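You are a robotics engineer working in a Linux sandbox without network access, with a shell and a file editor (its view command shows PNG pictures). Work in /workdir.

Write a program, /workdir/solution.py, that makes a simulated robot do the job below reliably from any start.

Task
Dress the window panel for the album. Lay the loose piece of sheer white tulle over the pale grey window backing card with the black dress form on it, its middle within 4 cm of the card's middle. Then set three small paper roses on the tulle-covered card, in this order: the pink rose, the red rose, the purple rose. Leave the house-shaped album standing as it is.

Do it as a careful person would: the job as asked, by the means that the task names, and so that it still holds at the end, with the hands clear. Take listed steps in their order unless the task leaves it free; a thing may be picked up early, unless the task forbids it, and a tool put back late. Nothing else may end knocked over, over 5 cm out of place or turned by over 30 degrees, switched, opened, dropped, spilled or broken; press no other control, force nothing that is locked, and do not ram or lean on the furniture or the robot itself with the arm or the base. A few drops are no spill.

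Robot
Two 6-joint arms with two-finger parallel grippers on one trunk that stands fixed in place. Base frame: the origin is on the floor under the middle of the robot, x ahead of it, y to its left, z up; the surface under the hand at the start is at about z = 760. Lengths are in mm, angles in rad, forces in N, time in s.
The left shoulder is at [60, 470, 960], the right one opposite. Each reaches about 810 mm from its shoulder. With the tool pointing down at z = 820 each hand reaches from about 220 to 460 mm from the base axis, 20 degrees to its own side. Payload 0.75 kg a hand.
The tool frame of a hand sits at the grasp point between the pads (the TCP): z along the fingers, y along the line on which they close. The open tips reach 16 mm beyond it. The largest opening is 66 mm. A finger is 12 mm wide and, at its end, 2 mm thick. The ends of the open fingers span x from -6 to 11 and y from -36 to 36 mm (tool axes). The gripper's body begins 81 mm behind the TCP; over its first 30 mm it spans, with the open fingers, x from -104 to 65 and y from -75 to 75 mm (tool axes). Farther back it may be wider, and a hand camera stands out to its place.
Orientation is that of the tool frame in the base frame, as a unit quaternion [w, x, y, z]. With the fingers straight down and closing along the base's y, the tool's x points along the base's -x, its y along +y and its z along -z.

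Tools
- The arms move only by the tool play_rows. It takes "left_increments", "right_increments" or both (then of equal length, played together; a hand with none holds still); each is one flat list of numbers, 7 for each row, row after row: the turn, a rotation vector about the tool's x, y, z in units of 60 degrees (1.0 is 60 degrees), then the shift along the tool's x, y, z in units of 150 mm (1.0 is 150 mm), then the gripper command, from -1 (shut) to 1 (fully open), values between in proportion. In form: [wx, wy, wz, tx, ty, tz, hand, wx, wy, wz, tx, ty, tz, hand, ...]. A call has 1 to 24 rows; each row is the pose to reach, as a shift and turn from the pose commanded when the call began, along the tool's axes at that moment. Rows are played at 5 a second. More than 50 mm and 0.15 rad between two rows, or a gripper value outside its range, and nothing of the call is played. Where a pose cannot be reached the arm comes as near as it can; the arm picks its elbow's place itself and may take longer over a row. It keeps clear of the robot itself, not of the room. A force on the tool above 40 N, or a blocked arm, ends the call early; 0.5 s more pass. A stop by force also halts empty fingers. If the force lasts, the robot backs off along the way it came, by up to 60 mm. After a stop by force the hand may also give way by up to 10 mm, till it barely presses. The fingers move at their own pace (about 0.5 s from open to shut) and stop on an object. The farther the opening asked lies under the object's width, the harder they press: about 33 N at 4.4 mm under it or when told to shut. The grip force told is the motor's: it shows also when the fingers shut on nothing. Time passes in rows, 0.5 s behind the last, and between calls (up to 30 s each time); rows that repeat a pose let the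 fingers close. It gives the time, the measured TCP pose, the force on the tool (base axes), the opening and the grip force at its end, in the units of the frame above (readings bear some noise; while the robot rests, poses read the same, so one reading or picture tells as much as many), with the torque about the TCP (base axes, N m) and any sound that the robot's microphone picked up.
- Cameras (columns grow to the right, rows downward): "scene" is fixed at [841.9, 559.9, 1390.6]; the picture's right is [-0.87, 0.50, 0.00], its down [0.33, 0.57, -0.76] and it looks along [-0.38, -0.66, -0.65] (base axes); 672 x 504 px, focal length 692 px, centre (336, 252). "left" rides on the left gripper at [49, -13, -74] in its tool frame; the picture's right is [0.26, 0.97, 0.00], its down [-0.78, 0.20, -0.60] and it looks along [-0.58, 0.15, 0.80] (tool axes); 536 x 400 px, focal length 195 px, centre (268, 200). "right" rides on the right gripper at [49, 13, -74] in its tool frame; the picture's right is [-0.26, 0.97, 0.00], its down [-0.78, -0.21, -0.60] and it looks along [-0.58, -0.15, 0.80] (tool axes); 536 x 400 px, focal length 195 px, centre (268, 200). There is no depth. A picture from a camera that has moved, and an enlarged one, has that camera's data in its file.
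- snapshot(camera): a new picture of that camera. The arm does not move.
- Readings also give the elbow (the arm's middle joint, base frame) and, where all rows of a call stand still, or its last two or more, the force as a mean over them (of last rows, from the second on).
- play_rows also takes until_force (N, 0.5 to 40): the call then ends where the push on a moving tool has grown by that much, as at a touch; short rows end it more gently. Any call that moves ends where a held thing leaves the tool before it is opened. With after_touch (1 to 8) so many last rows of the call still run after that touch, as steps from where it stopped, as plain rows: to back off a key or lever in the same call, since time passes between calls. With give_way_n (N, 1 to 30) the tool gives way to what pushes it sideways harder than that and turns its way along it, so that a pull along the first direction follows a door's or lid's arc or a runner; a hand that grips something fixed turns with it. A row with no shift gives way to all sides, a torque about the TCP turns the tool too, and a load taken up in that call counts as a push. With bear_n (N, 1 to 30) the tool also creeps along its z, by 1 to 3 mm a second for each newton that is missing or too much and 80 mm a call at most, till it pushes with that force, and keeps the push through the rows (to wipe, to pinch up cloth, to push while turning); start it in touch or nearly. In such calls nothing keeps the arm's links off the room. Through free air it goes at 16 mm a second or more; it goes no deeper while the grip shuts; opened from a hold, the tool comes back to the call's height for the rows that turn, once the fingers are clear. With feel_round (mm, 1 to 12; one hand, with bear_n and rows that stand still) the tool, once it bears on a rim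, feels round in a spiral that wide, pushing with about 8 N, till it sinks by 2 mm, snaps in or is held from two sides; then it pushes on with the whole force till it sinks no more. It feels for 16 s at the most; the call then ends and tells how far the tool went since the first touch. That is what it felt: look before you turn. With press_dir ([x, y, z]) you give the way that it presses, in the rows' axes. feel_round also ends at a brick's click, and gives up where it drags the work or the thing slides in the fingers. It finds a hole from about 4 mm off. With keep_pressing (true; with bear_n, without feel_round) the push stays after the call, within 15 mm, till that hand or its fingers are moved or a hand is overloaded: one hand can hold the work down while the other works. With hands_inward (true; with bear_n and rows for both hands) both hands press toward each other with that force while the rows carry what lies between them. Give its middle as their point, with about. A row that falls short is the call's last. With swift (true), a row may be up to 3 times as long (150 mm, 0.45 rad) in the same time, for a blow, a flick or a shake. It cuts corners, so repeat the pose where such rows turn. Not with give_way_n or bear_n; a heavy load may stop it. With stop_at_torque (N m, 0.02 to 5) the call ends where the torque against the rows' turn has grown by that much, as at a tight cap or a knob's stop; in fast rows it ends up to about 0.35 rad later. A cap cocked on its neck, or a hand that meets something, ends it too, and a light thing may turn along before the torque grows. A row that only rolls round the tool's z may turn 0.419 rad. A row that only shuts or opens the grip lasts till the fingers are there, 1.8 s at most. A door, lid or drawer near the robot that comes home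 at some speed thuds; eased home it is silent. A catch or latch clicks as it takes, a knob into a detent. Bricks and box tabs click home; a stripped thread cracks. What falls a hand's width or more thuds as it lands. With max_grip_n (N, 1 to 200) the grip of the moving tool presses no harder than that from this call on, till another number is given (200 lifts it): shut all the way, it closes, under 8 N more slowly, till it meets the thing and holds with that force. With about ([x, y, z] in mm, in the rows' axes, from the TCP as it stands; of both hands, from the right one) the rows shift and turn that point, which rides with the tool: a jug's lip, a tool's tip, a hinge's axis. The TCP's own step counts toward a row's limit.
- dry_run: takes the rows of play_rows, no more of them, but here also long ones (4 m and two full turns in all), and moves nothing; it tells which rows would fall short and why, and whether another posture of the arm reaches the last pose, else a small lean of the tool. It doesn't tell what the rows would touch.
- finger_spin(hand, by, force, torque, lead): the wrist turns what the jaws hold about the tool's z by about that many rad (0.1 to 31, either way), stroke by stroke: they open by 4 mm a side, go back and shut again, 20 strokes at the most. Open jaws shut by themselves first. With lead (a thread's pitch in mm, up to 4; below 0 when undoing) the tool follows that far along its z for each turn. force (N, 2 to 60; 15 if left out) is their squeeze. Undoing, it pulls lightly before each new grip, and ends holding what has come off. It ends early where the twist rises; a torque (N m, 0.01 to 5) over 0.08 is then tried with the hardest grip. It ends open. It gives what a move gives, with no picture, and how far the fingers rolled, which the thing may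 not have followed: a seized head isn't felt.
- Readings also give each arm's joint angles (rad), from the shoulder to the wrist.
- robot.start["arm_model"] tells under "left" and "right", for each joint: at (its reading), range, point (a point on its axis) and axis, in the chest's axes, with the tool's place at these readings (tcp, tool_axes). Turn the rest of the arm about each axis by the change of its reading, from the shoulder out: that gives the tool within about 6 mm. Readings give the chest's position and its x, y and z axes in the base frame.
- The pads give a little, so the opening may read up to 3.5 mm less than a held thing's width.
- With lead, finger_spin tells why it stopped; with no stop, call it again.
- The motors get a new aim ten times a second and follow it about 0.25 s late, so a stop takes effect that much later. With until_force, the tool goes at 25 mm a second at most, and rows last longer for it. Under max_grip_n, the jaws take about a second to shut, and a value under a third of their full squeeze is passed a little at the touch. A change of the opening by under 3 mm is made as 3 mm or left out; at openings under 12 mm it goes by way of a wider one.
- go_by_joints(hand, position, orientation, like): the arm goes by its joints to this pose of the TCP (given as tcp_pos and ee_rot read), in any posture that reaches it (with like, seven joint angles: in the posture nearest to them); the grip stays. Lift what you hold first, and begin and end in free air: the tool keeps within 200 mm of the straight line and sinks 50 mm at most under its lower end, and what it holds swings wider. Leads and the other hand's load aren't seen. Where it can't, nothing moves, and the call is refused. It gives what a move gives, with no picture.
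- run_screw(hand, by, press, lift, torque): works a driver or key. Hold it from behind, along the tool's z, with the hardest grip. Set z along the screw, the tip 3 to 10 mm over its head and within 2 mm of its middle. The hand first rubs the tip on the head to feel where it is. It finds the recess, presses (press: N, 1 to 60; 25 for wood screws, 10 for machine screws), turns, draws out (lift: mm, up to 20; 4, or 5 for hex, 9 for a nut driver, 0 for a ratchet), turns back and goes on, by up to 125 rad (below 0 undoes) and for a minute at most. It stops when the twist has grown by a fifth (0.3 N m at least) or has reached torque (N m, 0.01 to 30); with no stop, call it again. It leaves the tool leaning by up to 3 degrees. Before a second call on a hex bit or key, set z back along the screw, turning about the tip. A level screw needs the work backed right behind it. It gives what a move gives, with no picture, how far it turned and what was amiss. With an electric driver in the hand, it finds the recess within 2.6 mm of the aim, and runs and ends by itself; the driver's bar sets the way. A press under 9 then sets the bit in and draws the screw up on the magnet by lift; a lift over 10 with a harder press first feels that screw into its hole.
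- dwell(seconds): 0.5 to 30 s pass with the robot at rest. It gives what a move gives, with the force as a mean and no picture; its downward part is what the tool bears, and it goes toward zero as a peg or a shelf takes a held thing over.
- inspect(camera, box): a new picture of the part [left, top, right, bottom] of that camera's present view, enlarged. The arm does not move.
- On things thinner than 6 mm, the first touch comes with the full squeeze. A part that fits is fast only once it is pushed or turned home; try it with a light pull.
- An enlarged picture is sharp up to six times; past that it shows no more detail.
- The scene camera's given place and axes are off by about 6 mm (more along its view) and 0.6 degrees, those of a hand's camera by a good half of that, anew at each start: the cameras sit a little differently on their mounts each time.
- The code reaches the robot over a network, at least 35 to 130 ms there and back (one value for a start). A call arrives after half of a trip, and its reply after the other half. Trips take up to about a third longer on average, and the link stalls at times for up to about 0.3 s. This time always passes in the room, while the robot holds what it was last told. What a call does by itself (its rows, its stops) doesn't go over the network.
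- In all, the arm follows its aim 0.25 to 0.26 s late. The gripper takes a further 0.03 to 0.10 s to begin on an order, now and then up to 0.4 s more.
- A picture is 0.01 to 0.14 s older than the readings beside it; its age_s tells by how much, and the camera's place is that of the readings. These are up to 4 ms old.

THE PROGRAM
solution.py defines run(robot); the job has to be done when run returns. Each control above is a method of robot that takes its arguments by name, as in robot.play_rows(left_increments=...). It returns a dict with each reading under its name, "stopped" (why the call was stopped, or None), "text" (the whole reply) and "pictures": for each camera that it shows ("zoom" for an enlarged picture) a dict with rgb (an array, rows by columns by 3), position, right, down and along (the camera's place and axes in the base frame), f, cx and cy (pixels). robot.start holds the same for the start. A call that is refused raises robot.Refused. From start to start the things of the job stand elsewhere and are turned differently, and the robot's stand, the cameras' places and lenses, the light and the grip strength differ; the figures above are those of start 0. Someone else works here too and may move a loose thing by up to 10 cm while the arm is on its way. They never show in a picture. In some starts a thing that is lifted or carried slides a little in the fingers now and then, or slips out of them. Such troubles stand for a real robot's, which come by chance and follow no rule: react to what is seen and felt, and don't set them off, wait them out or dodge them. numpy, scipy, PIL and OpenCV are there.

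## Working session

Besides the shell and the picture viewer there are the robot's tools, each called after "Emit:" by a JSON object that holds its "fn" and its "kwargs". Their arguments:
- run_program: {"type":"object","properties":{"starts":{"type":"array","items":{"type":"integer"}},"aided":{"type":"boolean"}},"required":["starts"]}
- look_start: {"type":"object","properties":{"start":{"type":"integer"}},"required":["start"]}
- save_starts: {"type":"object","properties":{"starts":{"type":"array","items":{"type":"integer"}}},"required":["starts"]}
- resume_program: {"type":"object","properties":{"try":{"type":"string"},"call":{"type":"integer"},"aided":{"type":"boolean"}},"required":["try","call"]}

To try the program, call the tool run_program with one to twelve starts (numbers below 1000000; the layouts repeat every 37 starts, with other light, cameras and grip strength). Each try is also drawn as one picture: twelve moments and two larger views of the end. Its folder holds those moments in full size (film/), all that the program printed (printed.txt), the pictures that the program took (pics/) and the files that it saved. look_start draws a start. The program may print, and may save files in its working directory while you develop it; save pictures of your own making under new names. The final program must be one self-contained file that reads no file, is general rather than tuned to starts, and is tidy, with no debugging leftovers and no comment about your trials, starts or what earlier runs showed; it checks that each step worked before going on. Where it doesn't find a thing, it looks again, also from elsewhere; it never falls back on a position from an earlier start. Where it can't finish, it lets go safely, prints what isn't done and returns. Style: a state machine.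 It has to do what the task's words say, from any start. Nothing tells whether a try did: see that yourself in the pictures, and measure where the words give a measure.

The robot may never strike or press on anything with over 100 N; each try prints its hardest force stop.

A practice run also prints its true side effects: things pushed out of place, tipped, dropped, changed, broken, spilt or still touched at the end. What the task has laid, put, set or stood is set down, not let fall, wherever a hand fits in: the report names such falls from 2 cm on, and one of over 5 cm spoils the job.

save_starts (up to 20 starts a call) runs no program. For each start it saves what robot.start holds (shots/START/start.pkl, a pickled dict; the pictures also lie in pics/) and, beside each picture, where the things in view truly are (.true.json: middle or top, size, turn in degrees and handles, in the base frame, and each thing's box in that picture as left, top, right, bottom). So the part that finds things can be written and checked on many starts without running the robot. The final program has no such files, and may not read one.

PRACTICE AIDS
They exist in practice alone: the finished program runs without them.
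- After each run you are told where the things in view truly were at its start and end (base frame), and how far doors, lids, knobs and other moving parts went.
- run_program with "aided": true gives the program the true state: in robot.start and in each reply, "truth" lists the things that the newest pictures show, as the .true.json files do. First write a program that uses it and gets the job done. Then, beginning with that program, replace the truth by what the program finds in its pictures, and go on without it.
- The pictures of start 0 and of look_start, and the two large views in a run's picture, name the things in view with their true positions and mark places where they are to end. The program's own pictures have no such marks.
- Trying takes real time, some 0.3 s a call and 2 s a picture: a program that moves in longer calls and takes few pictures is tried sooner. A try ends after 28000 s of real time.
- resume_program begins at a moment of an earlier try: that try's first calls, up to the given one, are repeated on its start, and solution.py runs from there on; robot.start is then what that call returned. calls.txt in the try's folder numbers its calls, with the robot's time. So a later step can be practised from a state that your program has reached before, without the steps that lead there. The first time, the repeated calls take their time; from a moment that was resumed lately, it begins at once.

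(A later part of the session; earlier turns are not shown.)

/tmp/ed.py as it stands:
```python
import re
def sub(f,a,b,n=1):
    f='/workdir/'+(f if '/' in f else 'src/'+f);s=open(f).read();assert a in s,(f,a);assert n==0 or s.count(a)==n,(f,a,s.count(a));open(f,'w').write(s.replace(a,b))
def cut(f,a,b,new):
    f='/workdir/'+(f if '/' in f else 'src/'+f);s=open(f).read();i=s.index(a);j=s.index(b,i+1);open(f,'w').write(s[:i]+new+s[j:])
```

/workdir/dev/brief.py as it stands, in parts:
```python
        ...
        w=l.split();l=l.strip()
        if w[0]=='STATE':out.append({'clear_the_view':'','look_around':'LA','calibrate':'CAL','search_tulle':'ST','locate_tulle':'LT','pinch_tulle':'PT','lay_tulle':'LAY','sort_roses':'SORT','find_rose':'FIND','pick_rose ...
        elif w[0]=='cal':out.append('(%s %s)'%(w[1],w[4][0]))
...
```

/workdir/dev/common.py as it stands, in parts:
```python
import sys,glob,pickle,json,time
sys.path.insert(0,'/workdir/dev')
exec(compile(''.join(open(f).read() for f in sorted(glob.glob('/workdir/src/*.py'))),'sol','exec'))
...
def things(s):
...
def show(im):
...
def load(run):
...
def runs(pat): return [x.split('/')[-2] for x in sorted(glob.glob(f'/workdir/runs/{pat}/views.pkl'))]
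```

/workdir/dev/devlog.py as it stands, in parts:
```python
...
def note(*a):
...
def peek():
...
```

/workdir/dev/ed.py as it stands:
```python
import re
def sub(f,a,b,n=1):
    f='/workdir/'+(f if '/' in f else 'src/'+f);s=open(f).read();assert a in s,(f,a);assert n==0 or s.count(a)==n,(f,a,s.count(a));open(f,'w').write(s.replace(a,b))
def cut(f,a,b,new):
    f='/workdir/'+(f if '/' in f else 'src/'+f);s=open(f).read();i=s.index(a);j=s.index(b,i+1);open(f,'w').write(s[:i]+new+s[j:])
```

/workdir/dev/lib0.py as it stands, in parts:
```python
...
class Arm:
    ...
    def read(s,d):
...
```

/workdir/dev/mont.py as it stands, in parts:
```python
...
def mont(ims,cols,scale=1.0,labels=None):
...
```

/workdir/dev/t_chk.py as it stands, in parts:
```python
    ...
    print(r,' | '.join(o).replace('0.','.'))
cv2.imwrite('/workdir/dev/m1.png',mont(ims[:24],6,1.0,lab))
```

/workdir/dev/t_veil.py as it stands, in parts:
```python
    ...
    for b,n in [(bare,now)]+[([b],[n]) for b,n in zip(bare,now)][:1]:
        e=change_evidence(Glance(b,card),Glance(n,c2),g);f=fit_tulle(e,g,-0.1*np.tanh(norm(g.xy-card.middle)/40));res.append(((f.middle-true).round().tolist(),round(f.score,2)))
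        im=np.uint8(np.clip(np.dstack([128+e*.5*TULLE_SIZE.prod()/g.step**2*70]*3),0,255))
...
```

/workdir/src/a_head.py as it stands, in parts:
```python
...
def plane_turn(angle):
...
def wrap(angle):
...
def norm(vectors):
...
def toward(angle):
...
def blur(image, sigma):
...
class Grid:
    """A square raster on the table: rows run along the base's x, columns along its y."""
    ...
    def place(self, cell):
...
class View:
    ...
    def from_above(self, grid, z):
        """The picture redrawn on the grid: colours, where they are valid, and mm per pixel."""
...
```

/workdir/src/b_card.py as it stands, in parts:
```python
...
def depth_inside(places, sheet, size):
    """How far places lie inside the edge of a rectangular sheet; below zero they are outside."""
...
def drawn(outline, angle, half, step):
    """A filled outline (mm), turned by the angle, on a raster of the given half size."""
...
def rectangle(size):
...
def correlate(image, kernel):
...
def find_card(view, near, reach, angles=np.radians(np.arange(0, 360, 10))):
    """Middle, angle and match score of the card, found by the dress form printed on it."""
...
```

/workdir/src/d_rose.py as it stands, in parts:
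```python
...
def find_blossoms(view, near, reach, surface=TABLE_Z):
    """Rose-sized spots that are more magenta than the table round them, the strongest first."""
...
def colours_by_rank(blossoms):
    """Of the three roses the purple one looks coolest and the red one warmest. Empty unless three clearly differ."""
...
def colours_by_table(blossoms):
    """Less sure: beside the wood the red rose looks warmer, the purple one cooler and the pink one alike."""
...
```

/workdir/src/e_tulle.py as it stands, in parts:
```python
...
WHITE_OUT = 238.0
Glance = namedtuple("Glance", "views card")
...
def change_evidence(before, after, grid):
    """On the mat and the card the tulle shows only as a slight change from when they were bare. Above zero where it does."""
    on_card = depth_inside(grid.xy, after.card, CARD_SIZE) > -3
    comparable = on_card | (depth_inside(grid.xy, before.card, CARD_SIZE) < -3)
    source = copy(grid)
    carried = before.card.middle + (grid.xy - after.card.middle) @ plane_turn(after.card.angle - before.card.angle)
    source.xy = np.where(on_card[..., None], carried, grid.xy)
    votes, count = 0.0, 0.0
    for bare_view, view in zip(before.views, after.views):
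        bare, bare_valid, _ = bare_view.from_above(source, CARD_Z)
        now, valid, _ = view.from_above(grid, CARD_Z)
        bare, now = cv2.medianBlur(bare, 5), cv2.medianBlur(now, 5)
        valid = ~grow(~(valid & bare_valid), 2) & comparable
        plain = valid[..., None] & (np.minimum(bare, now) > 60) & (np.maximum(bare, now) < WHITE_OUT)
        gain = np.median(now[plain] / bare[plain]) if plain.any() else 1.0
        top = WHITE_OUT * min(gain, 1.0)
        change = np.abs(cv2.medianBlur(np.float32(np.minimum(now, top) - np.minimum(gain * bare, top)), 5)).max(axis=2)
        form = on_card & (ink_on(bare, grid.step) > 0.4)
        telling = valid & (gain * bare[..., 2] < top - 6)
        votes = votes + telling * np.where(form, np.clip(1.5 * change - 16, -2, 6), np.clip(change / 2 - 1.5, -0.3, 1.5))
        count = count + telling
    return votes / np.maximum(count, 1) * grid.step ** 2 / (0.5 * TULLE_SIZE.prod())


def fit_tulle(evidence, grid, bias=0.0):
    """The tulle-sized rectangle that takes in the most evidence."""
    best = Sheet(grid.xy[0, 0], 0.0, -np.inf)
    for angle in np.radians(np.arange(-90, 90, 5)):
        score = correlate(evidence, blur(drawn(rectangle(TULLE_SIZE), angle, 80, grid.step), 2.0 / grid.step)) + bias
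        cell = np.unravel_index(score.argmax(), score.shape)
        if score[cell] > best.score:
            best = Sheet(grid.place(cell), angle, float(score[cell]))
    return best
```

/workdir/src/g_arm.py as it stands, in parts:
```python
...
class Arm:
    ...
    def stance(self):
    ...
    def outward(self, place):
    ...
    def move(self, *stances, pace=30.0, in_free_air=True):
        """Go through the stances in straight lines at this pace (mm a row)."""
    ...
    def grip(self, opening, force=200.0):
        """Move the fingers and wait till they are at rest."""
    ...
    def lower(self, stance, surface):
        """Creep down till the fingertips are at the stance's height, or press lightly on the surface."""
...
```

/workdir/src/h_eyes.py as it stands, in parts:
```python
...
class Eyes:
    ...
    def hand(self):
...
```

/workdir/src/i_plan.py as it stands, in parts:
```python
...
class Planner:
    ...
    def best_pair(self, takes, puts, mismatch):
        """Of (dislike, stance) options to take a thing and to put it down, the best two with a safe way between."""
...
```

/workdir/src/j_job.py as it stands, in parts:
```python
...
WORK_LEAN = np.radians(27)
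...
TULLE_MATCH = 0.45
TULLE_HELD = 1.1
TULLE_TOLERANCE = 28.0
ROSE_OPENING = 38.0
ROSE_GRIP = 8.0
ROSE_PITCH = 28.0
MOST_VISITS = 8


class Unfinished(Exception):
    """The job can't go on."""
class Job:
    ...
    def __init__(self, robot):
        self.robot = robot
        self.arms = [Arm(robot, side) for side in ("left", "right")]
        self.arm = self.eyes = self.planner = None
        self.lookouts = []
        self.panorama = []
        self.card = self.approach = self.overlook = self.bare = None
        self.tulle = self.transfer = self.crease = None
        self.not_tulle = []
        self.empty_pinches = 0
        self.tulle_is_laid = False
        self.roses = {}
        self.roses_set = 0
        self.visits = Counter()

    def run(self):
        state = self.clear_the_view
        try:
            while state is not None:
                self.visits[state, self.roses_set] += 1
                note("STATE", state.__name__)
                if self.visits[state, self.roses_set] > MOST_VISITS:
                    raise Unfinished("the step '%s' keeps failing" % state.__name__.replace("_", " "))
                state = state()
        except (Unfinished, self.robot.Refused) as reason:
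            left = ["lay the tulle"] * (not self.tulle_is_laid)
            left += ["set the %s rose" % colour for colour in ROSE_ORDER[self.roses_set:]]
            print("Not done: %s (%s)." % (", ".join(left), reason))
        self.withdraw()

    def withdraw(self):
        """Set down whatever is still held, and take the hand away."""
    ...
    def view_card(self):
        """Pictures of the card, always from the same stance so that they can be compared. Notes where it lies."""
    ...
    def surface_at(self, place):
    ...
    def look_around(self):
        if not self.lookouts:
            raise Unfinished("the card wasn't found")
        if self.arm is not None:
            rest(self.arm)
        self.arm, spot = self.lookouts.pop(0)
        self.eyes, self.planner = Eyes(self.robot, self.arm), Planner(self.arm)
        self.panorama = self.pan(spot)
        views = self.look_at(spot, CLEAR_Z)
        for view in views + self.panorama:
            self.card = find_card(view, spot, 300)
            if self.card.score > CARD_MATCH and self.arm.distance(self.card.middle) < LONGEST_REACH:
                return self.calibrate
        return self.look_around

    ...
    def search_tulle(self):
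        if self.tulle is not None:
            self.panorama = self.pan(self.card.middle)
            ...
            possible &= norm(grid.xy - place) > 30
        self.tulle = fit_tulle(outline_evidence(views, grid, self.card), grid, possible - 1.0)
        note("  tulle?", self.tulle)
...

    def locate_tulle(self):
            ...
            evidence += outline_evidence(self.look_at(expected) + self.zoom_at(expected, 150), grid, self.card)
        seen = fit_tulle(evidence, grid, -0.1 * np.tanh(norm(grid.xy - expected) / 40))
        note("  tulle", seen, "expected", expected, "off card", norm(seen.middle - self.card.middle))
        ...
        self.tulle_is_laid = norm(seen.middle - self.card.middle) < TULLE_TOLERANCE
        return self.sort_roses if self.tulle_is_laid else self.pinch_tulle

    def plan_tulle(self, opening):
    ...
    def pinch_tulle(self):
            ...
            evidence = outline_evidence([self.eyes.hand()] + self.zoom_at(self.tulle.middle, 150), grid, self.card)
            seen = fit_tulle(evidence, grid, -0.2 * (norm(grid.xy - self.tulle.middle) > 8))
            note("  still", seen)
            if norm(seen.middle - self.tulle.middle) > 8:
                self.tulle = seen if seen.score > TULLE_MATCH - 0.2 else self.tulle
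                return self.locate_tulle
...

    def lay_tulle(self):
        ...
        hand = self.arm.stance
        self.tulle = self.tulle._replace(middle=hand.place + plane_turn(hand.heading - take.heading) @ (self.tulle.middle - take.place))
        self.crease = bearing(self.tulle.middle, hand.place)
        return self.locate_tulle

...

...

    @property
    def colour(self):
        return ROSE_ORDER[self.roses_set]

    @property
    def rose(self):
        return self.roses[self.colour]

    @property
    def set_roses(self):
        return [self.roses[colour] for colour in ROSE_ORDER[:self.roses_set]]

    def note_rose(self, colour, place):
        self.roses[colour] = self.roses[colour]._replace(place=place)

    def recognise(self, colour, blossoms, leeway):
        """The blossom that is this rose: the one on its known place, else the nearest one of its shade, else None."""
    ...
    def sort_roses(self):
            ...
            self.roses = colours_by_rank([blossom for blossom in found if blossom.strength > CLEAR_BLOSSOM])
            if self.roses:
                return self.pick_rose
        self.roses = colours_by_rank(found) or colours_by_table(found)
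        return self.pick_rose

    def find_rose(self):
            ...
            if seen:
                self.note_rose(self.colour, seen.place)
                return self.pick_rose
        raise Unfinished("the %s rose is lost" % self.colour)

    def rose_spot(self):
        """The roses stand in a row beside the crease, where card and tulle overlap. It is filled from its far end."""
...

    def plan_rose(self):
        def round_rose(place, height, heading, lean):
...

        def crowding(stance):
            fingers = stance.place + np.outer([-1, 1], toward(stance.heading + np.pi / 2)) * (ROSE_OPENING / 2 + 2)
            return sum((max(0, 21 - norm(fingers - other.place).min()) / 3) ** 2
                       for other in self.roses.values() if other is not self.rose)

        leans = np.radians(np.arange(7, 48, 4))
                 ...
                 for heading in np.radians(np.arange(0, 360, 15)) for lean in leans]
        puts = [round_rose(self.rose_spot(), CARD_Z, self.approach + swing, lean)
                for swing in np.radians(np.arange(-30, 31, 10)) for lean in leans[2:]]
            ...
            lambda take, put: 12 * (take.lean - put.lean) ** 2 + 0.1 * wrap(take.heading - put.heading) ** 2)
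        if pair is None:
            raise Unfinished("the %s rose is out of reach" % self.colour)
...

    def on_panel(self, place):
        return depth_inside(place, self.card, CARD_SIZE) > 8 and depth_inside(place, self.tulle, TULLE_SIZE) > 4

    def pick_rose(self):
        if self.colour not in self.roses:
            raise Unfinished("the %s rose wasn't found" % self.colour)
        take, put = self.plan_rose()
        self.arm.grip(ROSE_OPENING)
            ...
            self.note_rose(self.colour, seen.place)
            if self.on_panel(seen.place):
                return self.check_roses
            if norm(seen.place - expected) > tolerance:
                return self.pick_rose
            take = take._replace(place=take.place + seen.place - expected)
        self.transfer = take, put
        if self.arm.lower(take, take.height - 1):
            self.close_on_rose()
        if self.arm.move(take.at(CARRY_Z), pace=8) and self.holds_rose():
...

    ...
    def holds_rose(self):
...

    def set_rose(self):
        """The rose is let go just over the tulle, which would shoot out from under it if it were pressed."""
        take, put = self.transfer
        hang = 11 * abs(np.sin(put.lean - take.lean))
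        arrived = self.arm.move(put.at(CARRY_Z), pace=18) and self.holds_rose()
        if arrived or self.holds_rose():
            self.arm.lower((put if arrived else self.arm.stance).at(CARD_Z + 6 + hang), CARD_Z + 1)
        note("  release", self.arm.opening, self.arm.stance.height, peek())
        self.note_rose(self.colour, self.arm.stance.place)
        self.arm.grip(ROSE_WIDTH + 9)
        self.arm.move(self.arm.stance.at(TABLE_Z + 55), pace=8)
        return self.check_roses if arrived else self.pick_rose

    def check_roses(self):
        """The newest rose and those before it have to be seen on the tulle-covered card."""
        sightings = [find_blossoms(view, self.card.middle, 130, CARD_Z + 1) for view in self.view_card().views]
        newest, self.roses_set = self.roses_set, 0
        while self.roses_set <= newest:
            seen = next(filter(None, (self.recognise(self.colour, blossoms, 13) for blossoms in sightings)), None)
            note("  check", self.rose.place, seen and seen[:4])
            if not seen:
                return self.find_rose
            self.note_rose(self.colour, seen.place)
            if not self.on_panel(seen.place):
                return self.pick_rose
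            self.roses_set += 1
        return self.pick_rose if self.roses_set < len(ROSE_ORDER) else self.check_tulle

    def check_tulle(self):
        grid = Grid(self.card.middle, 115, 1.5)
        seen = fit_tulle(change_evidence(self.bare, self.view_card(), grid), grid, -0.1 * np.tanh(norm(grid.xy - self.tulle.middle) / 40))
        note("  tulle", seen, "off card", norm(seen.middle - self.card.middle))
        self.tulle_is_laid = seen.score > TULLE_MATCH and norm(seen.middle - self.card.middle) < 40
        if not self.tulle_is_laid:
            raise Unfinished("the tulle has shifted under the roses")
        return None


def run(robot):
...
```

Emit:
{"fn": "resume_program", "kwargs": {"try": "019_start67", "call": 79, "aided": true}}

```text
start 67: the program ran to its end; ended at 146 s after 14 calls; force stops 0; side effects: rose is still touched; tulle piece is still touched; picture: runs/022_start67/film.png
truly, at the start (base frame, mm): tulle piece middle [304.0, 17.0, 763.0], its own corners [[258.0, 71.0, 760.0], [266.0, -36.0, 760.0], [348.0, -36.0, 760.0], [340.0, 71.0, 760.0]], 100% lying open; window backing top [467.0, 22.0, 763.0], turned -92.0 degrees; paper rose middle [455.0, 282.0, 764.0], turned -24.0 degrees; paper rose middle [643.0, 268.0, 764.0], turned -179.0 degrees; paper rose middle [348.0, 326.0, 764.0], turned 21.0 degrees; mini album middle [623.0, -119.0, 866.0], turned -11.0 degrees; large tulle bow middle [564.0, -145.0, 956.0], its own corners [[618.0, -165.0, 946.0], [551.0, -145.0, 978.0], [535.0, -143.0, 923.0], [512.0, -129.0, 932.0]], 33% lying open; large tulle bow knot middle [570.0, -138.0, 954.0], turned to -0.3 degrees (shut 0.0, open 188.0); card tag middle [569.0, -124.0, 825.0], turned -21.0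 degrees; album cover middle [605.0, -168.0, 860.0], turned to 24.8 degrees (shut 0.0, open 255.0); striped album page middle [611.0, -138.0, 847.0], turned to 8.5 degrees (shut 0.0, open 255.0); flowered album page middle [616.0, -134.0, 850.0], turned to 9.6 degrees (shut 0.0, open 255.0); small tulle bow middle [650.0, -173.0, 969.0], its own corners [[625.0, -175.0, 995.0], [645.0, -178.0, 999.0], [668.0, -186.0, 994.0], [615.0, -171.0, 987.0]], 23% lying open; dotted album page middle [622.0, -117.0, 850.0], turned to 2.7 degrees (shut 0.0, open 255.0); small tulle bow knot middle [651.0, -169.0, 954.0], turned to -0.3 degrees (shut 0.0, open 188.0); craft mat top [527.0, -68.0, 761.0], turned -90.0 degrees
truly, at the end (base frame, mm): tulle piece middle [461.0, 26.0, 769.0], its own corners [[414.0, 78.0, 765.0], [430.0, -29.0, 763.0], [510.0, -20.0, 763.0], [489.0, 72.0, 790.0]], 95% lying open; window backing top [467.0, 22.0, 763.0], turned -92.0 degrees; paper rose middle [457.0, -11.0, 768.0], turned 50.0 degrees; paper rose middle [643.0, 268.0, 764.0], turned -179.0 degrees; paper rose middle [348.0, 326.0, 764.0], turned 21.0 degrees; mini album middle [623.0, -119.0, 866.0], turned -11.0 degrees; window backing middle [467.0, 22.0, 762.0], turned -90.0 degrees; craft mat top [527.0, -68.0, 761.0], turned -90.0 degrees; dotted album page middle [622.0, -117.0, 850.0], turned to 2.7 degrees (shut 0.0, open 255.0); striped album page middle [611.0, -138.0, 847.0], turned to 8.4 degrees (shut 0.0, open 255.0); flowered album page middle [616.0, -134.0, 850.0], turned to 9.6 degrees (shut 0.0, open 255.0); album cover middle [604.0, -168.0, 860.0], turned to 24.8 degrees (shut 0.0, open 255.0); large tulle bow middle [564.0, -145.0, 956.0], its own corners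 [[618.0, -165.0, 946.0], [551.0, -145.0, 978.0], [535.0, -143.0, 923.0], [512.0, -129.0, 932.0]], 33% lying open; large tulle bow knot middle [570.0, -138.0, 954.0], turned to -0.3 degrees (shut 0.0, open 188.0); small tulle bow knot middle [651.0, -169.0, 954.0], turned to -0.3 degrees (shut 0.0, open 188.0); album twine middle [722.0, -152.0, 861.0]
truly, parts that move: large tulle bow knot turns from 0 (shut) to 188 (open) degrees: -0.3 at the start, -0.3 to -0.3 on the way, -0.3 at the end; album cover turns from 0 (shut) to 255 (open) degrees: 24.8 at the start, 24.8 to 24.8 on the way, 24.8 at the end; striped album page turns from 0 (shut) to 255 (open) degrees: 8.5 at the start, 8.4 to 8.5 on the way, 8.4 at the end; flowered album page turns from 0 (shut) to 255 (open) degrees: 9.6 at the start, 9.6 to 9.6 on the way, 9.6 at the end; dotted album page turns from 0 (shut) to 255 (open) degrees: 2.7 at the start, 2.7 to 2.7 on the way, 2.7 at the end; small tulle bow knot turns from 0 (shut) to 188 (open) degrees: -0.3 at the start, -0.3 to -0.3 on the way, -0.3 at the end
[457.3, -6.8, 792.2] [([461.0, 24.0, 773.0], 785.0, [763.0, 763.0, 771.0, 780.0])] [[460.0, -11.0, 783.0]]
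[457.2, -6.4, 789.9] [([461.0, 24.0, 773.0], 785.0, [763.0, 763.0, 771.0, 780.0])] [[459.0, -11.0, 781.0]]
[456.8, -6.3, 786.4] [([463.0, 25.0, 772.0], 786.0, [764.0, 763.0, 770.0, 782.0])] [[459.0, -11.0, 777.0]]
[456.3, -6.6, 784.3] [([463.0, 25.0, 771.0], 788.0, [764.0, 763.0, 767.0, 784.0])] [[458.0, -12.0, 775.0]]
[455.7, -6.5, 782.1] [([462.0, 25.0, 770.0], 788.0, [764.0, 763.0, 767.0, 785.0])] [[458.0, -11.0, 773.0]]
[456.0, -6.9, 782.0] [([462.0, 25.0, 771.0], 789.0, [764.0, 763.0, 766.0, 786.0])] [[458.0, -12.0, 773.0]]
[455.7, -6.5, 780.5] [([462.0, 25.0, 770.0], 789.0, [764.0, 763.0, 765.0, 786.0])] [[458.0, -11.0, 771.0]]
```

```bash
cd /workdir; cat > solution.py <<'E'
import numpy as np
from scipy.spatial.transform import Rotation
def run(robot):
    r=robot.start;rng=np.random.default_rng(1)
    w,x,y,z=r['left_ee_rot'];R=Rotation.from_quat([x,y,z,w]).as_matrix()
    def go(d,n=1):
        rows=[[0,0,0,*(np.array(d)*min(k+1,n)/n@R/150),-1] for k in range(n+1)]
        return robot.play_rows(left_increments=[float(v) for v in np.ravel(rows)])
    def tr():
        s=robot.snapshot(camera="left")
        t=[t for t in s['truth'] if t['name']=='tulle piece']
        return (np.int32(t[0]['centre']).tolist()+[int(t[0]['top_z'])]) if t else None,[int(t['centre'][2]) for t in s['truth'] if t['name']=='paper rose'][:1]
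    off=np.zeros(3)
    for i in range(50):
        new=np.r_[rng.uniform(-6,6,2),0];go(new-off);off=new
        go([0,0,-11],2)
        for k in range(5):r=go([0,0,-2.5])
        a,b=tr()
        print(*(a or ['-']),b,end=' | ')
        if not a or np.hypot(a[0]-461,a[1]-24)>40 or r['left_gripper_width']<5:print('i',i,r['left_gripper_width']);break
        go([0,0,23.5],3)
E
```

```text
(no output)
```

Emit:
{"fn": "resume_program", "kwargs": {"try": "019_start67", "call": 77, "aided": true}}

```text
start 67: the program ran to its end; ended at 586 s after 450 calls; force stops 0; side effects: rose is still touched; tulle piece is still touched; picture: runs/023_start67/film.png
truly, at the start (base frame, mm): tulle piece middle [304.0, 17.0, 763.0], its own corners [[258.0, 71.0, 760.0], [266.0, -36.0, 760.0], [348.0, -36.0, 760.0], [340.0, 71.0, 760.0]], 100% lying open; window backing top [467.0, 22.0, 763.0], turned -92.0 degrees; paper rose middle [455.0, 282.0, 764.0], turned -24.0 degrees; paper rose middle [643.0, 268.0, 764.0], turned -179.0 degrees; paper rose middle [348.0, 326.0, 764.0], turned 21.0 degrees; mini album middle [623.0, -119.0, 866.0], turned -11.0 degrees; large tulle bow middle [564.0, -145.0, 956.0], its own corners [[618.0, -165.0, 946.0], [551.0, -145.0, 978.0], [535.0, -143.0, 923.0], [512.0, -129.0, 932.0]], 33% lying open; large tulle bow knot middle [570.0, -138.0, 954.0], turned to -0.3 degrees (shut 0.0, open 188.0); card tag middle [569.0, -124.0, 825.0], turned -21.0 degrees; album cover middle [605.0, -168.0, 860.0], turned to 24.8 degrees (shut 0.0, open 255.0); striped album page middle [611.0, -138.0, 847.0], turned to 8.5 degrees (shut 0.0, open 255.0); flowered album page middle [616.0, -134.0, 850.0], turned to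 9.6 degrees (shut 0.0, open 255.0); small tulle bow middle [650.0, -173.0, 969.0], its own corners [[625.0, -175.0, 995.0], [645.0, -178.0, 999.0], [668.0, -186.0, 994.0], [615.0, -171.0, 987.0]], 23% lying open; dotted album page middle [622.0, -117.0, 850.0], turned to 2.7 degrees (shut 0.0, open 255.0); small tulle bow knot middle [651.0, -169.0, 954.0], turned to -0.3 degrees (shut 0.0, open 188.0); craft mat top [527.0, -68.0, 761.0], turned -90.0 degrees
truly, at the end (base frame, mm): tulle piece middle [462.0, 38.0, 769.0], its own corners [[421.0, 94.0, 765.0], [426.0, -13.0, 769.0], [502.0, -15.0, 765.0], [497.0, 83.0, 784.0]], 95% lying open; window backing top [453.0, 41.0, 763.0], turned -93.0 degrees; paper rose middle [458.0, -17.0, 767.0], turned 54.0 degrees; paper rose middle [643.0, 268.0, 764.0], turned -179.0 degrees; paper rose middle [348.0, 326.0, 764.0], turned 21.0 degrees; mini album middle [623.0, -119.0, 865.0], turned -11.0 degrees; window backing middle [453.0, 41.0, 762.0], turned -91.0 degrees; craft mat top [527.0, -68.0, 761.0], turned -90.0 degrees; dotted album page middle [623.0, -116.0, 850.0], turned to -0.0 degrees (shut 0.0, open 255.0); striped album page middle [611.0, -138.0, 846.0], turned to 5.4 degrees (shut 0.0, open 255.0); flowered album page middle [616.0, -134.0, 849.0], turned to 9.8 degrees (shut 0.0, open 255.0); album cover middle [603.0, -171.0, 860.0], turned to 26.9 degrees (shut 0.0, open 255.0); large tulle bow middle [563.0, -147.0, 954.0], its own corners [[618.0, -166.0, 945.0], [550.0, -147.0, 976.0], [534.0, -145.0, 922.0], [512.0, -130.0, 930.0]], 33% lying open; large tulle bow knot middle [569.0, -139.0, 953.0], turned to -0.4 degrees (shut 0.0, open 188.0); small tulle bow knot middle [651.0, -171.0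, 953.0], turned to -0.3 degrees (shut 0.0, open 188.0); album twine middle [722.0, -152.0, 861.0]
truly, parts that move: large tulle bow knot turns from 0 (shut) to 188 (open) degrees: -0.3 at the start, -0.4 to -0.3 on the way, -0.4 at the end; album cover turns from 0 (shut) to 255 (open) degrees: 24.8 at the start, 24.8 to 26.9 on the way, 26.9 at the end; striped album page turns from 0 (shut) to 255 (open) degrees: 8.5 at the start, 5.4 to 8.5 on the way, 5.4 at the end; flowered album page turns from 0 (shut) to 255 (open) degrees: 9.6 at the start, 9.5 to 9.8 on the way, 9.8 at the end; dotted album page turns from 0 (shut) to 255 (open) degrees: 2.7 at the start, 0 to 2.7 on the way, -0 at the end; small tulle bow knot turns from 0 (shut) to 188 (open) degrees: -0.3 at the start, -0.3 to -0.3 on the way, -0.3 at the end
482 16 773 786 [777] | 482 17 773 786 [777] | 481 17 773 786 [772] | 480 20 772 786 [771] | 478 24 773 786 [774] | 478 26 773 786 [776] | 478 28 773 785 [776] | 477 28 773 785 [772] | 468 8 772 786 [776] | 473 19 770 789 [771] | 476 19 771 788 [774] | 477 19 772 786 [775] | 478 20 770 788 [771] | 478 19 771 788 [773] | 479 22 772 785 [774] | 478 24 770 789 [770] | 477 26 771 788 [773] | 478 25 771 787 [773] | 479 26 771 786 [772] | 466 34 769 785 [769] | 469 40 771 783 [773] | 469 36 770 784 [771] | 471 37 769 785 [770] | 469 38 771 783 [773] | 465 41 770 784 [772] | 469 41 769 784 [770] | 464 41 769 784 [770] | 465 32 770 784 [771] | 472 38 770 784 [771] | 473 36 770 784 [771] | 465 31 770 784 [770] | 469 36 770 784 [772] | 472 32 770 784 [772] | 465 37 770 784 [771] | 470 40 769 785 [768] | 464 34 770 784 [771] | 471 34 769 786 [767] | 468 30 769 786 [768] | 470 36 770 784 [772] | 471 38 769 785 [768] | 470 31 769 786 [768] | 471 30 769 785 [769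] | 472 29 769 786 [768] | 472 28 769 785 [768] | 468 30 770 784 [770] | 469 29 769 786 [767] | 467 27 769 786 [768] | 465 30 769 785 [769] | 464 32 770 784 [770] | 465 34 769 786 [767] |
```

```bash
cd /workdir; cp -r src /tmp/src_019; cat > /tmp/e.py <<'E'
import sys;sys.path.insert(0,'/workdir/dev')
from ed import *
s=open('/workdir/src/e_tulle.py').read()
s=s[:s.index('def fit_tulle')]+'''def fit_tulle(evidence, grid, doubt):
    """The tulle-sized rectangle that takes in the most evidence, less the doubt(angle) about each place."""
    best, most = None, -np.inf
    for angle in np.radians(np.arange(-90, 90, 5)):
        score = correlate(evidence, blur(drawn(rectangle(TULLE_SIZE), angle, 80, grid.step), 2.0 / grid.step))
        merit = score - doubt(angle)
        cell = np.unravel_index(merit.argmax(), merit.shape)
        if merit[cell] > most:
            best, most = Sheet(grid.place(cell), angle, float(score[cell])), merit[cell]
    return best


def refit_tulle(evidence, grid, expected):
    """Where the evidence leaves it open, the tulle is taken to lie as expected."""
    moved = 0.15 * np.tanh(norm(grid.xy - expected.middle) / 30)
    return fit_tulle(evidence, grid, lambda angle: moved + 0.15 * np.sin(angle - expected.angle) ** 2)
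'''
open('/workdir/src/e_tulle.py','w').write(s)
J='j_job.py'
sub(J,'grid, possible - 1.0)','grid, lambda angle: 1.0 - possible)')
sub(J,'fit_tulle(evidence, grid, -0.1 * np.tanh(norm(grid.xy - expected) / 40))','refit_tulle(evidence, grid, self.tulle)')
sub(J,'fit_tulle(evidence, grid, -0.2 * (norm(grid.xy - self.tulle.middle) > 8))','refit_tulle(evidence, grid, self.tulle)')
sub(J,'seen.score > TULLE_MATCH - 0.2','seen.score > TULLE_MATCH')
sub(J,'''        self.tulle = self.tulle._replace(middle=hand.place + plane_turn(hand.heading - take.heading) @ (self.tulle.middle - take.place))
''','''        twist = hand.heading - take.heading
        self.tulle = Sheet(hand.place + plane_turn(twist) @ (self.tulle.middle - take.place), self.tulle.angle + twist, 0.0)
''')
sub(J,'''        return self.sort_roses if self.tulle_is_laid else self.pinch_tulle
''','''        if not self.tulle_is_laid:
            return self.pinch_tulle
        return self.choose_step if self.roses else self.sort_roses
''')
sub(J,'''        self.roses_set = 0
''','''        self.homes = {}
        self.colour = None
        self.going_home = False
        self.steps_done = 0
''')
sub(J,'state, self.roses_set]','state, self.steps_done]',2)
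cut(J,'            left = ["lay the tulle"]','        self.withdraw()','''            print("Not done: %s (%s)." % (", ".join(STEPS[self.steps_done:]), reason))
''')
sub(J,'MOST_VISITS = 8\n','''MOST_VISITS = 10
STEPS = ["lay the tulle"] + ["set the %s rose" % colour for colour in ROSE_ORDER]
''')
sub(J,'TULLE_TOLERANCE = 28.0','TULLE_TOLERANCE = 26.0')
sub(J,'ROSE_PITCH = 28.0','ROSE_PITCH = 29.0')
cut(J,'''    @property
    def colour''','    def note_rose','''    @property
    def rose(self):
        return self.roses[self.colour]

    @property
    def other_roses(self):
        return [rose for colour, rose in self.roses.items() if colour != self.colour]

''')
sub(J,'''            if self.roses:
                return self.pick_rose
        self.roses = colours_by_rank(found) or colours_by_table(found)
        return self.pick_rose
''','''            if self.roses:
                return self.choose_step
        self.roses = colours_by_rank(found) or colours_by_table(found)
        return self.choose_step
''')
sub(J,'''                self.note_rose(self.colour, seen.place)
                return self.pick_rose
        raise''','''                self.note_rose(self.colour, seen.place)
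                return self.choose_step
        raise''')
cut(J,'    def rose_spot','    def plan_rose','''    def on_panel(self, rose):
        return depth_inside(rose.place, self.card, CARD_SIZE) > 8 and depth_inside(rose.place, self.tulle, TULLE_SIZE) > 4

    def by_panel(self, rose):
        return max(depth_inside(rose.place, self.card, CARD_SIZE), depth_inside(rose.place, self.tulle, TULLE_SIZE)) > -12

    def choose_step(self):
        """Go on with the first step that doesn't hold. Roses on the panel before their turn go back to where they lay."""
        holds = [self.tulle_is_laid] + [colour in self.roses and self.on_panel(self.roses[colour]) for colour in ROSE_ORDER]
        if all(holds):
            return None
        self.steps_done = holds.index(False)
        early = [colour for colour in ROSE_ORDER[self.steps_done:] if colour in self.homes and self.by_panel(self.roses[colour])]
        if not early and not self.tulle_is_laid:
            return self.locate_tulle
        self.going_home = bool(early)
        self.colour = early[-1] if early else ROSE_ORDER[self.steps_done - 1]
        if self.colour not in self.roses:
            raise Unfinished("the %s rose wasn't found" % self.colour)
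        return self.pick_rose

    def rose_spot(self):
        """The roses stand in a row clear of the crease, which begins on the side away from the dress form."""
        across = toward(self.tulle.angle)
        across *= -1 if self.crease is not None and across @ toward(self.crease) < 0 else 1
        along = plane_turn(np.pi / 2) @ across
        along *= 1 if along @ toward(self.card.angle + np.pi / 2) > 0 else -1
        middle = (2 * self.card.middle + self.tulle.middle) / 3
        spots = [middle + aside * across + step * ROSE_PITCH * along for aside in (-16, 8) for step in (1, 0, -0.2, -1, -1.2)]
        return max(spots, key=lambda spot: min([ROSE_WIDTH + 4] + [norm(spot - rose.place) for rose in self.other_roses]))

''')
sub(J,'''            return sum((max(0, 21 - norm(fingers - other.place).min()) / 3) ** 2
                       for other in self.roses.values() if other is not self.rose)
''','''            return sum((max(0, 21 - norm(fingers - other.place).min()) / 3) ** 2 for other in self.other_roses)
''')
cut(J,'        puts = [round_rose(self.rose_spot()','        if pair is None','''        spot = self.homes[self.colour] if self.going_home else self.rose_spot()
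        approach = self.arm.outward(spot) if self.going_home else self.approach
        puts = [round_rose(spot, self.surface_at(spot), approach + swing, lean)
                for swing in np.radians(np.arange(-30, 31, 10)) for lean in leans[2:]]
        pair = self.planner.best_pair(
            [(crowding(take), take) for take in takes],
            [(crowding(put) + 3 * (put.heading - approach) ** 2 + 20 * (put.lean - WORK_LEAN) ** 2, put) for put in puts],
            lambda take, put: 20 * (take.lean - put.lean) ** 2 + 0.1 * wrap(take.heading - put.heading) ** 2)
''')
cut(J,'''    def on_panel(self, place)''','''        take, put = self.plan_rose()''','''    def pick_rose(self):
''')
sub(J,'''            if self.on_panel(seen.place):
                return self.check_roses
''','')
sub(J,'''        self.transfer = take, put
''','''        self.transfer = take, put
        self.homes.setdefault(self.colour, self.rose.place)
''')
cut(J,'    def set_rose','def run(robot)','''    def set_rose(self):
        """The rose is let go just over the springy tulle, which can jump away if it is pressed."""
        take, put = self.transfer
        gap = (1 if self.going_home else 8) + 11 * abs(np.sin(put.lean - take.lean))
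        arrived = self.arm.move(put.at(CARRY_Z), pace=18) and self.holds_rose()
        if self.holds_rose():
            self.arm.lower((put if arrived else self.arm.stance).at(put.height + gap), put.height)
        note("  release", self.arm.opening, self.arm.stance.height, peek())
        self.note_rose(self.colour, self.arm.stance.place)
        self.arm.grip(ROSE_WIDTH + 9)
        self.arm.move(self.arm.stance.at(TABLE_Z + 55), pace=8)
        return self.check_panel if arrived or self.by_panel(self.rose) else self.find_rose

    def check_panel(self):
        """See where the tulle and the roses on it lie now."""
        glance = self.view_card()
        sightings = [find_blossoms(view, self.card.middle, 170, CARD_Z + 1) for view in glance.views]
        missing = []
        for colour in [colour for colour, rose in self.roses.items() if self.by_panel(rose)]:
            seen = next(filter(None, (self.recognise(colour, blossoms, 13) for blossoms in sightings)), None)
            note("  check", self.roses[colour].place, seen and seen[:4])
            if seen:
                self.note_rose(colour, seen.place)
            else:
                missing.append(colour)
        grid = Grid(self.card.middle, 115, 1.5)
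        free_of_roses = np.all([norm(grid.xy - rose.place) > ROSE_WIDTH for rose in self.roses.values()], axis=0)
        tulle = refit_tulle(change_evidence(self.bare, glance, grid) * free_of_roses, grid, self.tulle)
        note("  tulle", tulle, "off card", norm(tulle.middle - self.card.middle))
        self.tulle = tulle if tulle.score > 0 else self.tulle
        self.tulle_is_laid = tulle.score > 0 and norm(tulle.middle - self.card.middle) < TULLE_TOLERANCE + 8
        if missing:
            self.colour = missing[0]
            return self.find_rose
        return self.choose_step


''')
sub('dev/brief.py',"'check_roses':'CHK'","'check_panel':'CHK','choose_step':'','check_roses':'CHK'")
E
python /tmp/e.py; sh dev/build.sh; cat > dev/t_pan.py <<'E'
from common import *
for r in runs(sys.argv[1]):
    L=load(r);cal=[(t,v) for t,v,_ in L if t.startswith('calibrate')]
    V=[(t,v,tr) for t,v,tr in L if t.startswith('check_roses') or t.startswith('check_panel')]
    if not V or not V[0][2]:continue
    bare=[v for t,v in cal[-2:]] if cal[-1][0].endswith('_z') else [cal[-1][1]];n=len(bare)
    tc=[t for _,_,tr in L for t in tr or [] if t['name']=='window backing' and 'centre' in t][0]['centre'][:2]
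    card=find_card(bare[0],np.array(tc),60);off=card.middle-tc;g=Grid(card.middle,115,1.5);o=[]
    for k in range(0,min(len(V),3*n),n):
        tr=V[k][2];T=[t for t in tr if t['name']=='tulle piece'][0];true=T['centre'][:2]+off
        free=np.all([norm(g.xy-t['centre'][:2]-off)>ROSE_WIDTH for t in tr if t['name']=='paper rose'],axis=0)
        now=[x[1] for x in V[k:k+n]]
        for m in sorted({n,1},reverse=True):
            f=refit_tulle(change_evidence(Glance(bare[:m],card),Glance(now[:m],card),g)*free,g,card)
            o.append('%s%d,%d/%d s%.2f'%('' if m==2 else 'h',*(f.middle-true),np.degrees(f.angle-card.angle),f.score))
        o.append('|')
    print(r[:3],r[9:],np.int32(true-card.middle),*o)
E
python dev/t_pan.py '01[789]*'
```

```text
017 13 [-1  5] -3,-3/-10 s2.35 h-2,-2/-5 s0.84 | -3,-3/-10 s1.99 h-2,-2/-5 s0.89 | 1,-5/-14 s1.49 h1,-3/-10 s0.82 |
017 5 [6 7] -5,-3/-8 s2.34 h-5,-3/-8 s2.05 | -6,-7/-8 s2.09 h0,-1/1 s1.86 | -3,-5/-13 s1.79 h0,-1/1 s1.51 |
017 6 [-15   1] -1,-2/16 s2.45 h0,-2/21 s2.40 | -1,-2/16 s2.06 h-1,-1/21 s2.11 | 0,-2/16 s1.75 h0,-2/21 s1.77 |
017 7 [-1  3] -8,3/-29 s2.49 h-27,-4/-14 s2.16 | -5,4/-34 s2.09 h-23,-1/-24 s1.61 | -5,3/-29 s1.87 h-6,3/-29 s1.29 |
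018 49 [6 0] -3,0/-5 s1.94 h-4,1/-5 s1.65 | 36,-1/5 s2.06 h-3,1/-5 s1.70 | 40,-1/0 s1.94 h-4,0/-5 s1.39 |
018 51 [-1  2] -6,2/-14 s2.34 h-6,-6/-4 s1.68 | -5,2/-19 s2.02 h-9,1/-29 s1.36 | -5,1/-24 s1.25 h-5,1/-24 s1.05 |
018 57 [-3  2] -3,-4/-10 s2.51 h1,-1/0 s1.13 | -1,-2/-10 s2.19 h1,1/0 s1.10 | 0,-3/-14 s1.75 h1,1/-5 s1.01 |
018 61 [-21   0] -1,-6/-5 s2.23 h-1,-8/0 s1.12 | -3,-3/-10 s2.02 h-1,2/0 s0.96 | 0,-1/-5 s2.61 h-1,6/0 s1.57 |
018 63 [12  1] -4,-4/-10 s1.56 h-12,0/14 s0.69 | -6,-4/-14 s1.27 h-12,-1/10 s0.52 | -6,-2/-14 s1.14 h-12,-1/14 s0.63 |
019 18 [ 2 10] h2,-8/0 s0.73 | h1,-8/0 s0.74 | h-2,-10/0 s0.70 |
019 45 [1 9] 2,0/14 s1.88 h1,-4/10 s1.90 | 1,1/5 s1.50 h-1,-3/10 s1.39 | 2,-1/5 s1.17 h0,-4/5 s1.15 |
019 48 [-4  2] -4,-4/0 s2.42 h-1,-4/10 s2.54 | 1,-3/10 s2.03 h1,-5/10 s2.10 | 0,-5/0 s1.65 h1,-5/0 s1.70 |
019 67 [ 78 -42] h-15,-27/40 s0.91 | h-16,-31/35 s1.05 | h-21,-36/29 s0.96 |
019 72 [-5  3] -2,-3/5 s2.46 h-1,1/10 s1.73 | -4,2/5 s2.12 h-2,5/10 s1.21 | -2,1/5 s1.67 h-2,4/10 s1.16 |
```

```bash
cd /workdir/dev; python - <<'E'
from common import *
ims=[]
for r in ['018_start49','017_start7']:
    L=load(r);cal=[v for t,v,_ in L if t.startswith('calibrate')][-2:]
    V=[v for t,v,tr in L if t.startswith('check_roses')][2:4]
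    card=find_card(cal[0],np.array([467,72] if '49' in r else [416,-315]),60);g=Grid(card.middle,115,1.5)
    for a,b in zip(cal,V):
        A,B=a.from_above(g,CARD_Z)[0],b.from_above(g,CARD_Z)[0]
        e=change_evidence(Glance([a],card),Glance([b],card),g)
        ims+=[show(A),show(B),show(128+6*(B-A)),show(128+e*.5*TULLE_SIZE.prod()/g.step**2*70)]
cv2.imwrite('/workdir/dev/m1.png',mont(ims,4,1.4,['']*len(ims)))
E
```

```text
(no output)
```

View /workdir/dev/m1.png

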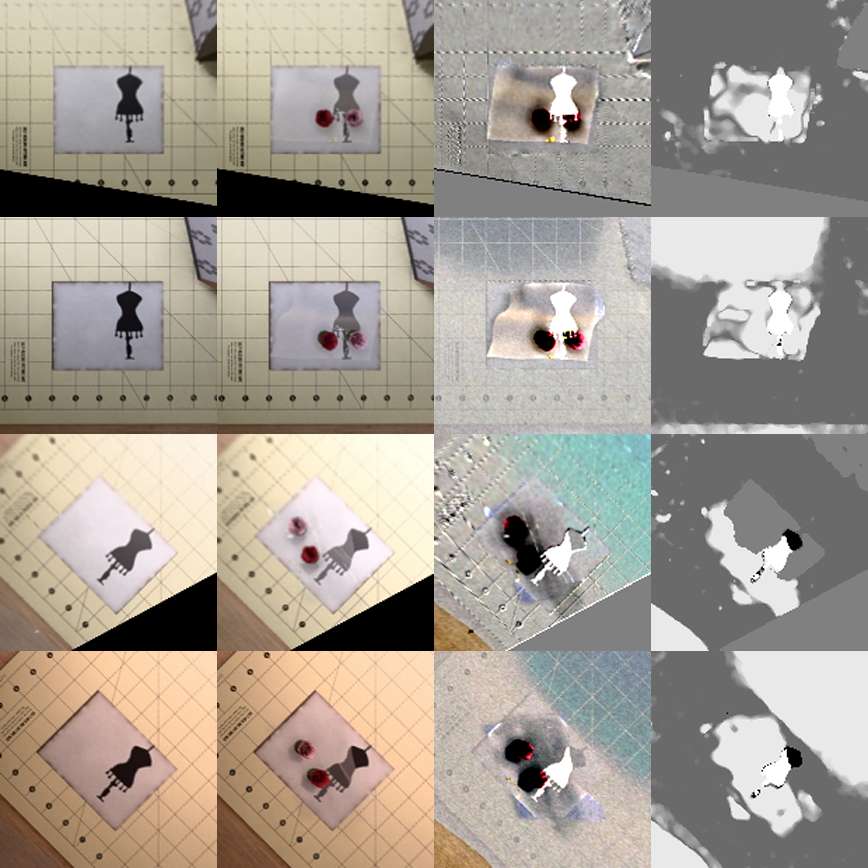

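```bash
cd /workdir; cat > /tmp/e.py <<'E'
import sys;sys.path.insert(0,'/workdir/dev')
from ed import *
cut('e_tulle.py','        top = WHITE_OUT','        form = on_card','''        change = np.min([np.abs(cv2.medianBlur(now - factor * bare, 5)) for factor in (1.0, float(gain))], axis=0)
        change = (change * (bare < WHITE_OUT)).max(axis=2)
''')
sub('e_tulle.py','(gain * bare[..., 2] < top - 6)','(max(gain, 1.0) * bare[..., 2] < WHITE_OUT - 6)')
E
python /tmp/e.py; python dev/t_pan.py '01[789]*';  python dev/t_veil.py 2>/dev/null; sed -i 's/fit_tulle(e,g,-0.1\*np.tanh(norm(g.xy-card.middle)\/40))/refit_tulle(e,g,card)/' dev/t_veil.py; python dev/t_veil.py '01[3789]*' | sed 's/\.0\b//g'
```

```text
017 13 [-1  5] -2,-5/-10 s2.29 h1,-5/0 s0.75 | -3,-3/-10 s1.99 h-2,0/-5 s0.89 | 1,-5/-14 s1.47 h1,-3/-10 s0.80 |
017 5 [6 7] -5,-5/-8 s2.22 h-5,-5/-8 s1.86 | 1,-2/1 s2.00 h1,-4/1 s1.68 | 3,-2/-3 s1.70 h1,-2/1 s1.36 |
017 6 [-15   1] -1,-2/16 s2.41 h0,-2/21 s2.33 | -1,-2/16 s2.04 h-1,-1/21 s2.08 | -1,-2/16 s1.75 h0,-2/21 s1.74 |
017 7 [-1  3] -8,3/-29 s1.63 h-27,-4/-14 s2.12 | 0,4/-29 s1.11 h2,7/-19 s0.91 | -3,3/-24 s1.22 h-6,3/-29 s1.26 |
018 49 [6 0] 31,-4/5 s1.88 h-4,0/-5 s1.15 | 39,-1/0 s1.68 h-4,1/-5 s0.87 | 39,-1/0 s1.88 h-4,0/-5 s1.35 |
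018 51 [-1  2] -18,-3/-9 s1.96 h-35,-26/10 s1.99 | -23,-9/-4 s1.77 h-54,-36/0 s2.11 | -6,1/-24 s1.05 h-5,1/-24 s1.05 |
018 57 [-3  2] -3,-4/-10 s2.44 h1,-2/0 s1.01 | -3,-2/-10 s2.18 h1,1/0 s1.06 | 0,-3/-14 s1.75 h1,1/-5 s1.01 |
018 61 [-21   0] -3,-9/0 s1.64 h-1,-8/0 s1.10 | -1,-5/-5 s1.42 h-1,4/0 s0.95 | -1,3/0 s1.85 h-1,6/0 s1.54 |
018 63 [12  1] -7,-3/-10 s1.41 h-12,0/14 s0.69 | -7,-4/-14 s1.12 h-12,-1/-5 s0.50 | -9,-2/-10 s0.98 h-12,-1/14 s0.63 |
019 18 [ 2 10] h2,-8/0 s0.73 | h1,-8/0 s0.75 | h-2,-10/0 s0.70 |
019 45 [1 9] 2,2/14 s1.80 h2,-4/10 s1.89 | 3,1/5 s1.42 h1,-4/0 s1.29 | 2,0/5 s1.18 h-1,-4/0 s1.13 |
019 48 [-4  2] 0,-4/10 s1.94 h2,-6/10 s1.63 | 1,-3/10 s1.64 h3,-11/14 s1.36 | 0,-5/0 s1.64 h1,-5/0 s1.68 |
019 67 [ 78 -42] h-15,-27/40 s0.85 | h-22,-36/29 s0.83 | h-21,-36/29 s0.88 |
019 72 [-5  3] -2,-3/5 s2.46 h-1,1/10 s1.73 | -4,2/5 s1.99 h-2,5/10 s0.95 | -2,1/5 s1.66 h-2,4/10 s1.14 |
013_start14 true off [20. -3.] err [([-8, 0], 3.23), ([-14, 0], 2.17)]
013_start18 true off [19.  8.] err [([-19, -8], 1.35), ([-19, -8], 1.35)]
013_start5 true off [11.  4.] err [([-5, -6], 3.35), ([-6, -4], 3.09)]
017_start13 true off [-1.  5.] err [([-2, -5], 3.3), ([1, -5], 1.31)]
017_start5 true off [5. 5.] err [([-6, -4], 3.44), ([-6, -2], 3.25)]
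017_start6 true off [-17.  -1.] err [([-2, -2], 3.27), ([-1, -2], 3.12)]
017_start7 true off [-4.  3.] err [([-4, 6], 1.11), ([-0, 8], 1.01)]
018_start18 true off [-12.   7.] err [([12, -7], 0.89), ([12, -7], 0.89)]
018_start49 true off [6. 0.] err [([-2, -2], 2.46), ([-4, 0], 1.82)]
018_start51 true off [-2.  3.] err [([-24, -4], 2.12), ([-56, -32], 2.3)]
018_start57 true off [-6.  0.] err [([-8, -6], 2.93), ([-6, -12], 0.99)]
018_start61 true off [-9.  0.] err [([-9, -12], 1.8), ([-3, -9], 1.3)]
018_start63 true off [12.  1.] err [([-9, -4], 1.9), ([-12, -1], 0.93)]
019_start18 true off [-3.  1.] err [([3, -1], 1.4), ([3, -1], 1.4)]
019_start45 true off [-8.  2.] err [([-1, -10], 2.37), ([2, -8], 2.36)]
019_start48 true off [-6.  5.] err [([-3, -5], 2.06), ([0, 1], 1.24)]
019_start67 true off [-6.  2.] err [([-2, -8], 3.04), ([-2, -8], 3.04)]
019_start72 true off [-8.  1.] err [([-6, -6], 2.89), ([-1, -7], 2.04)]
```

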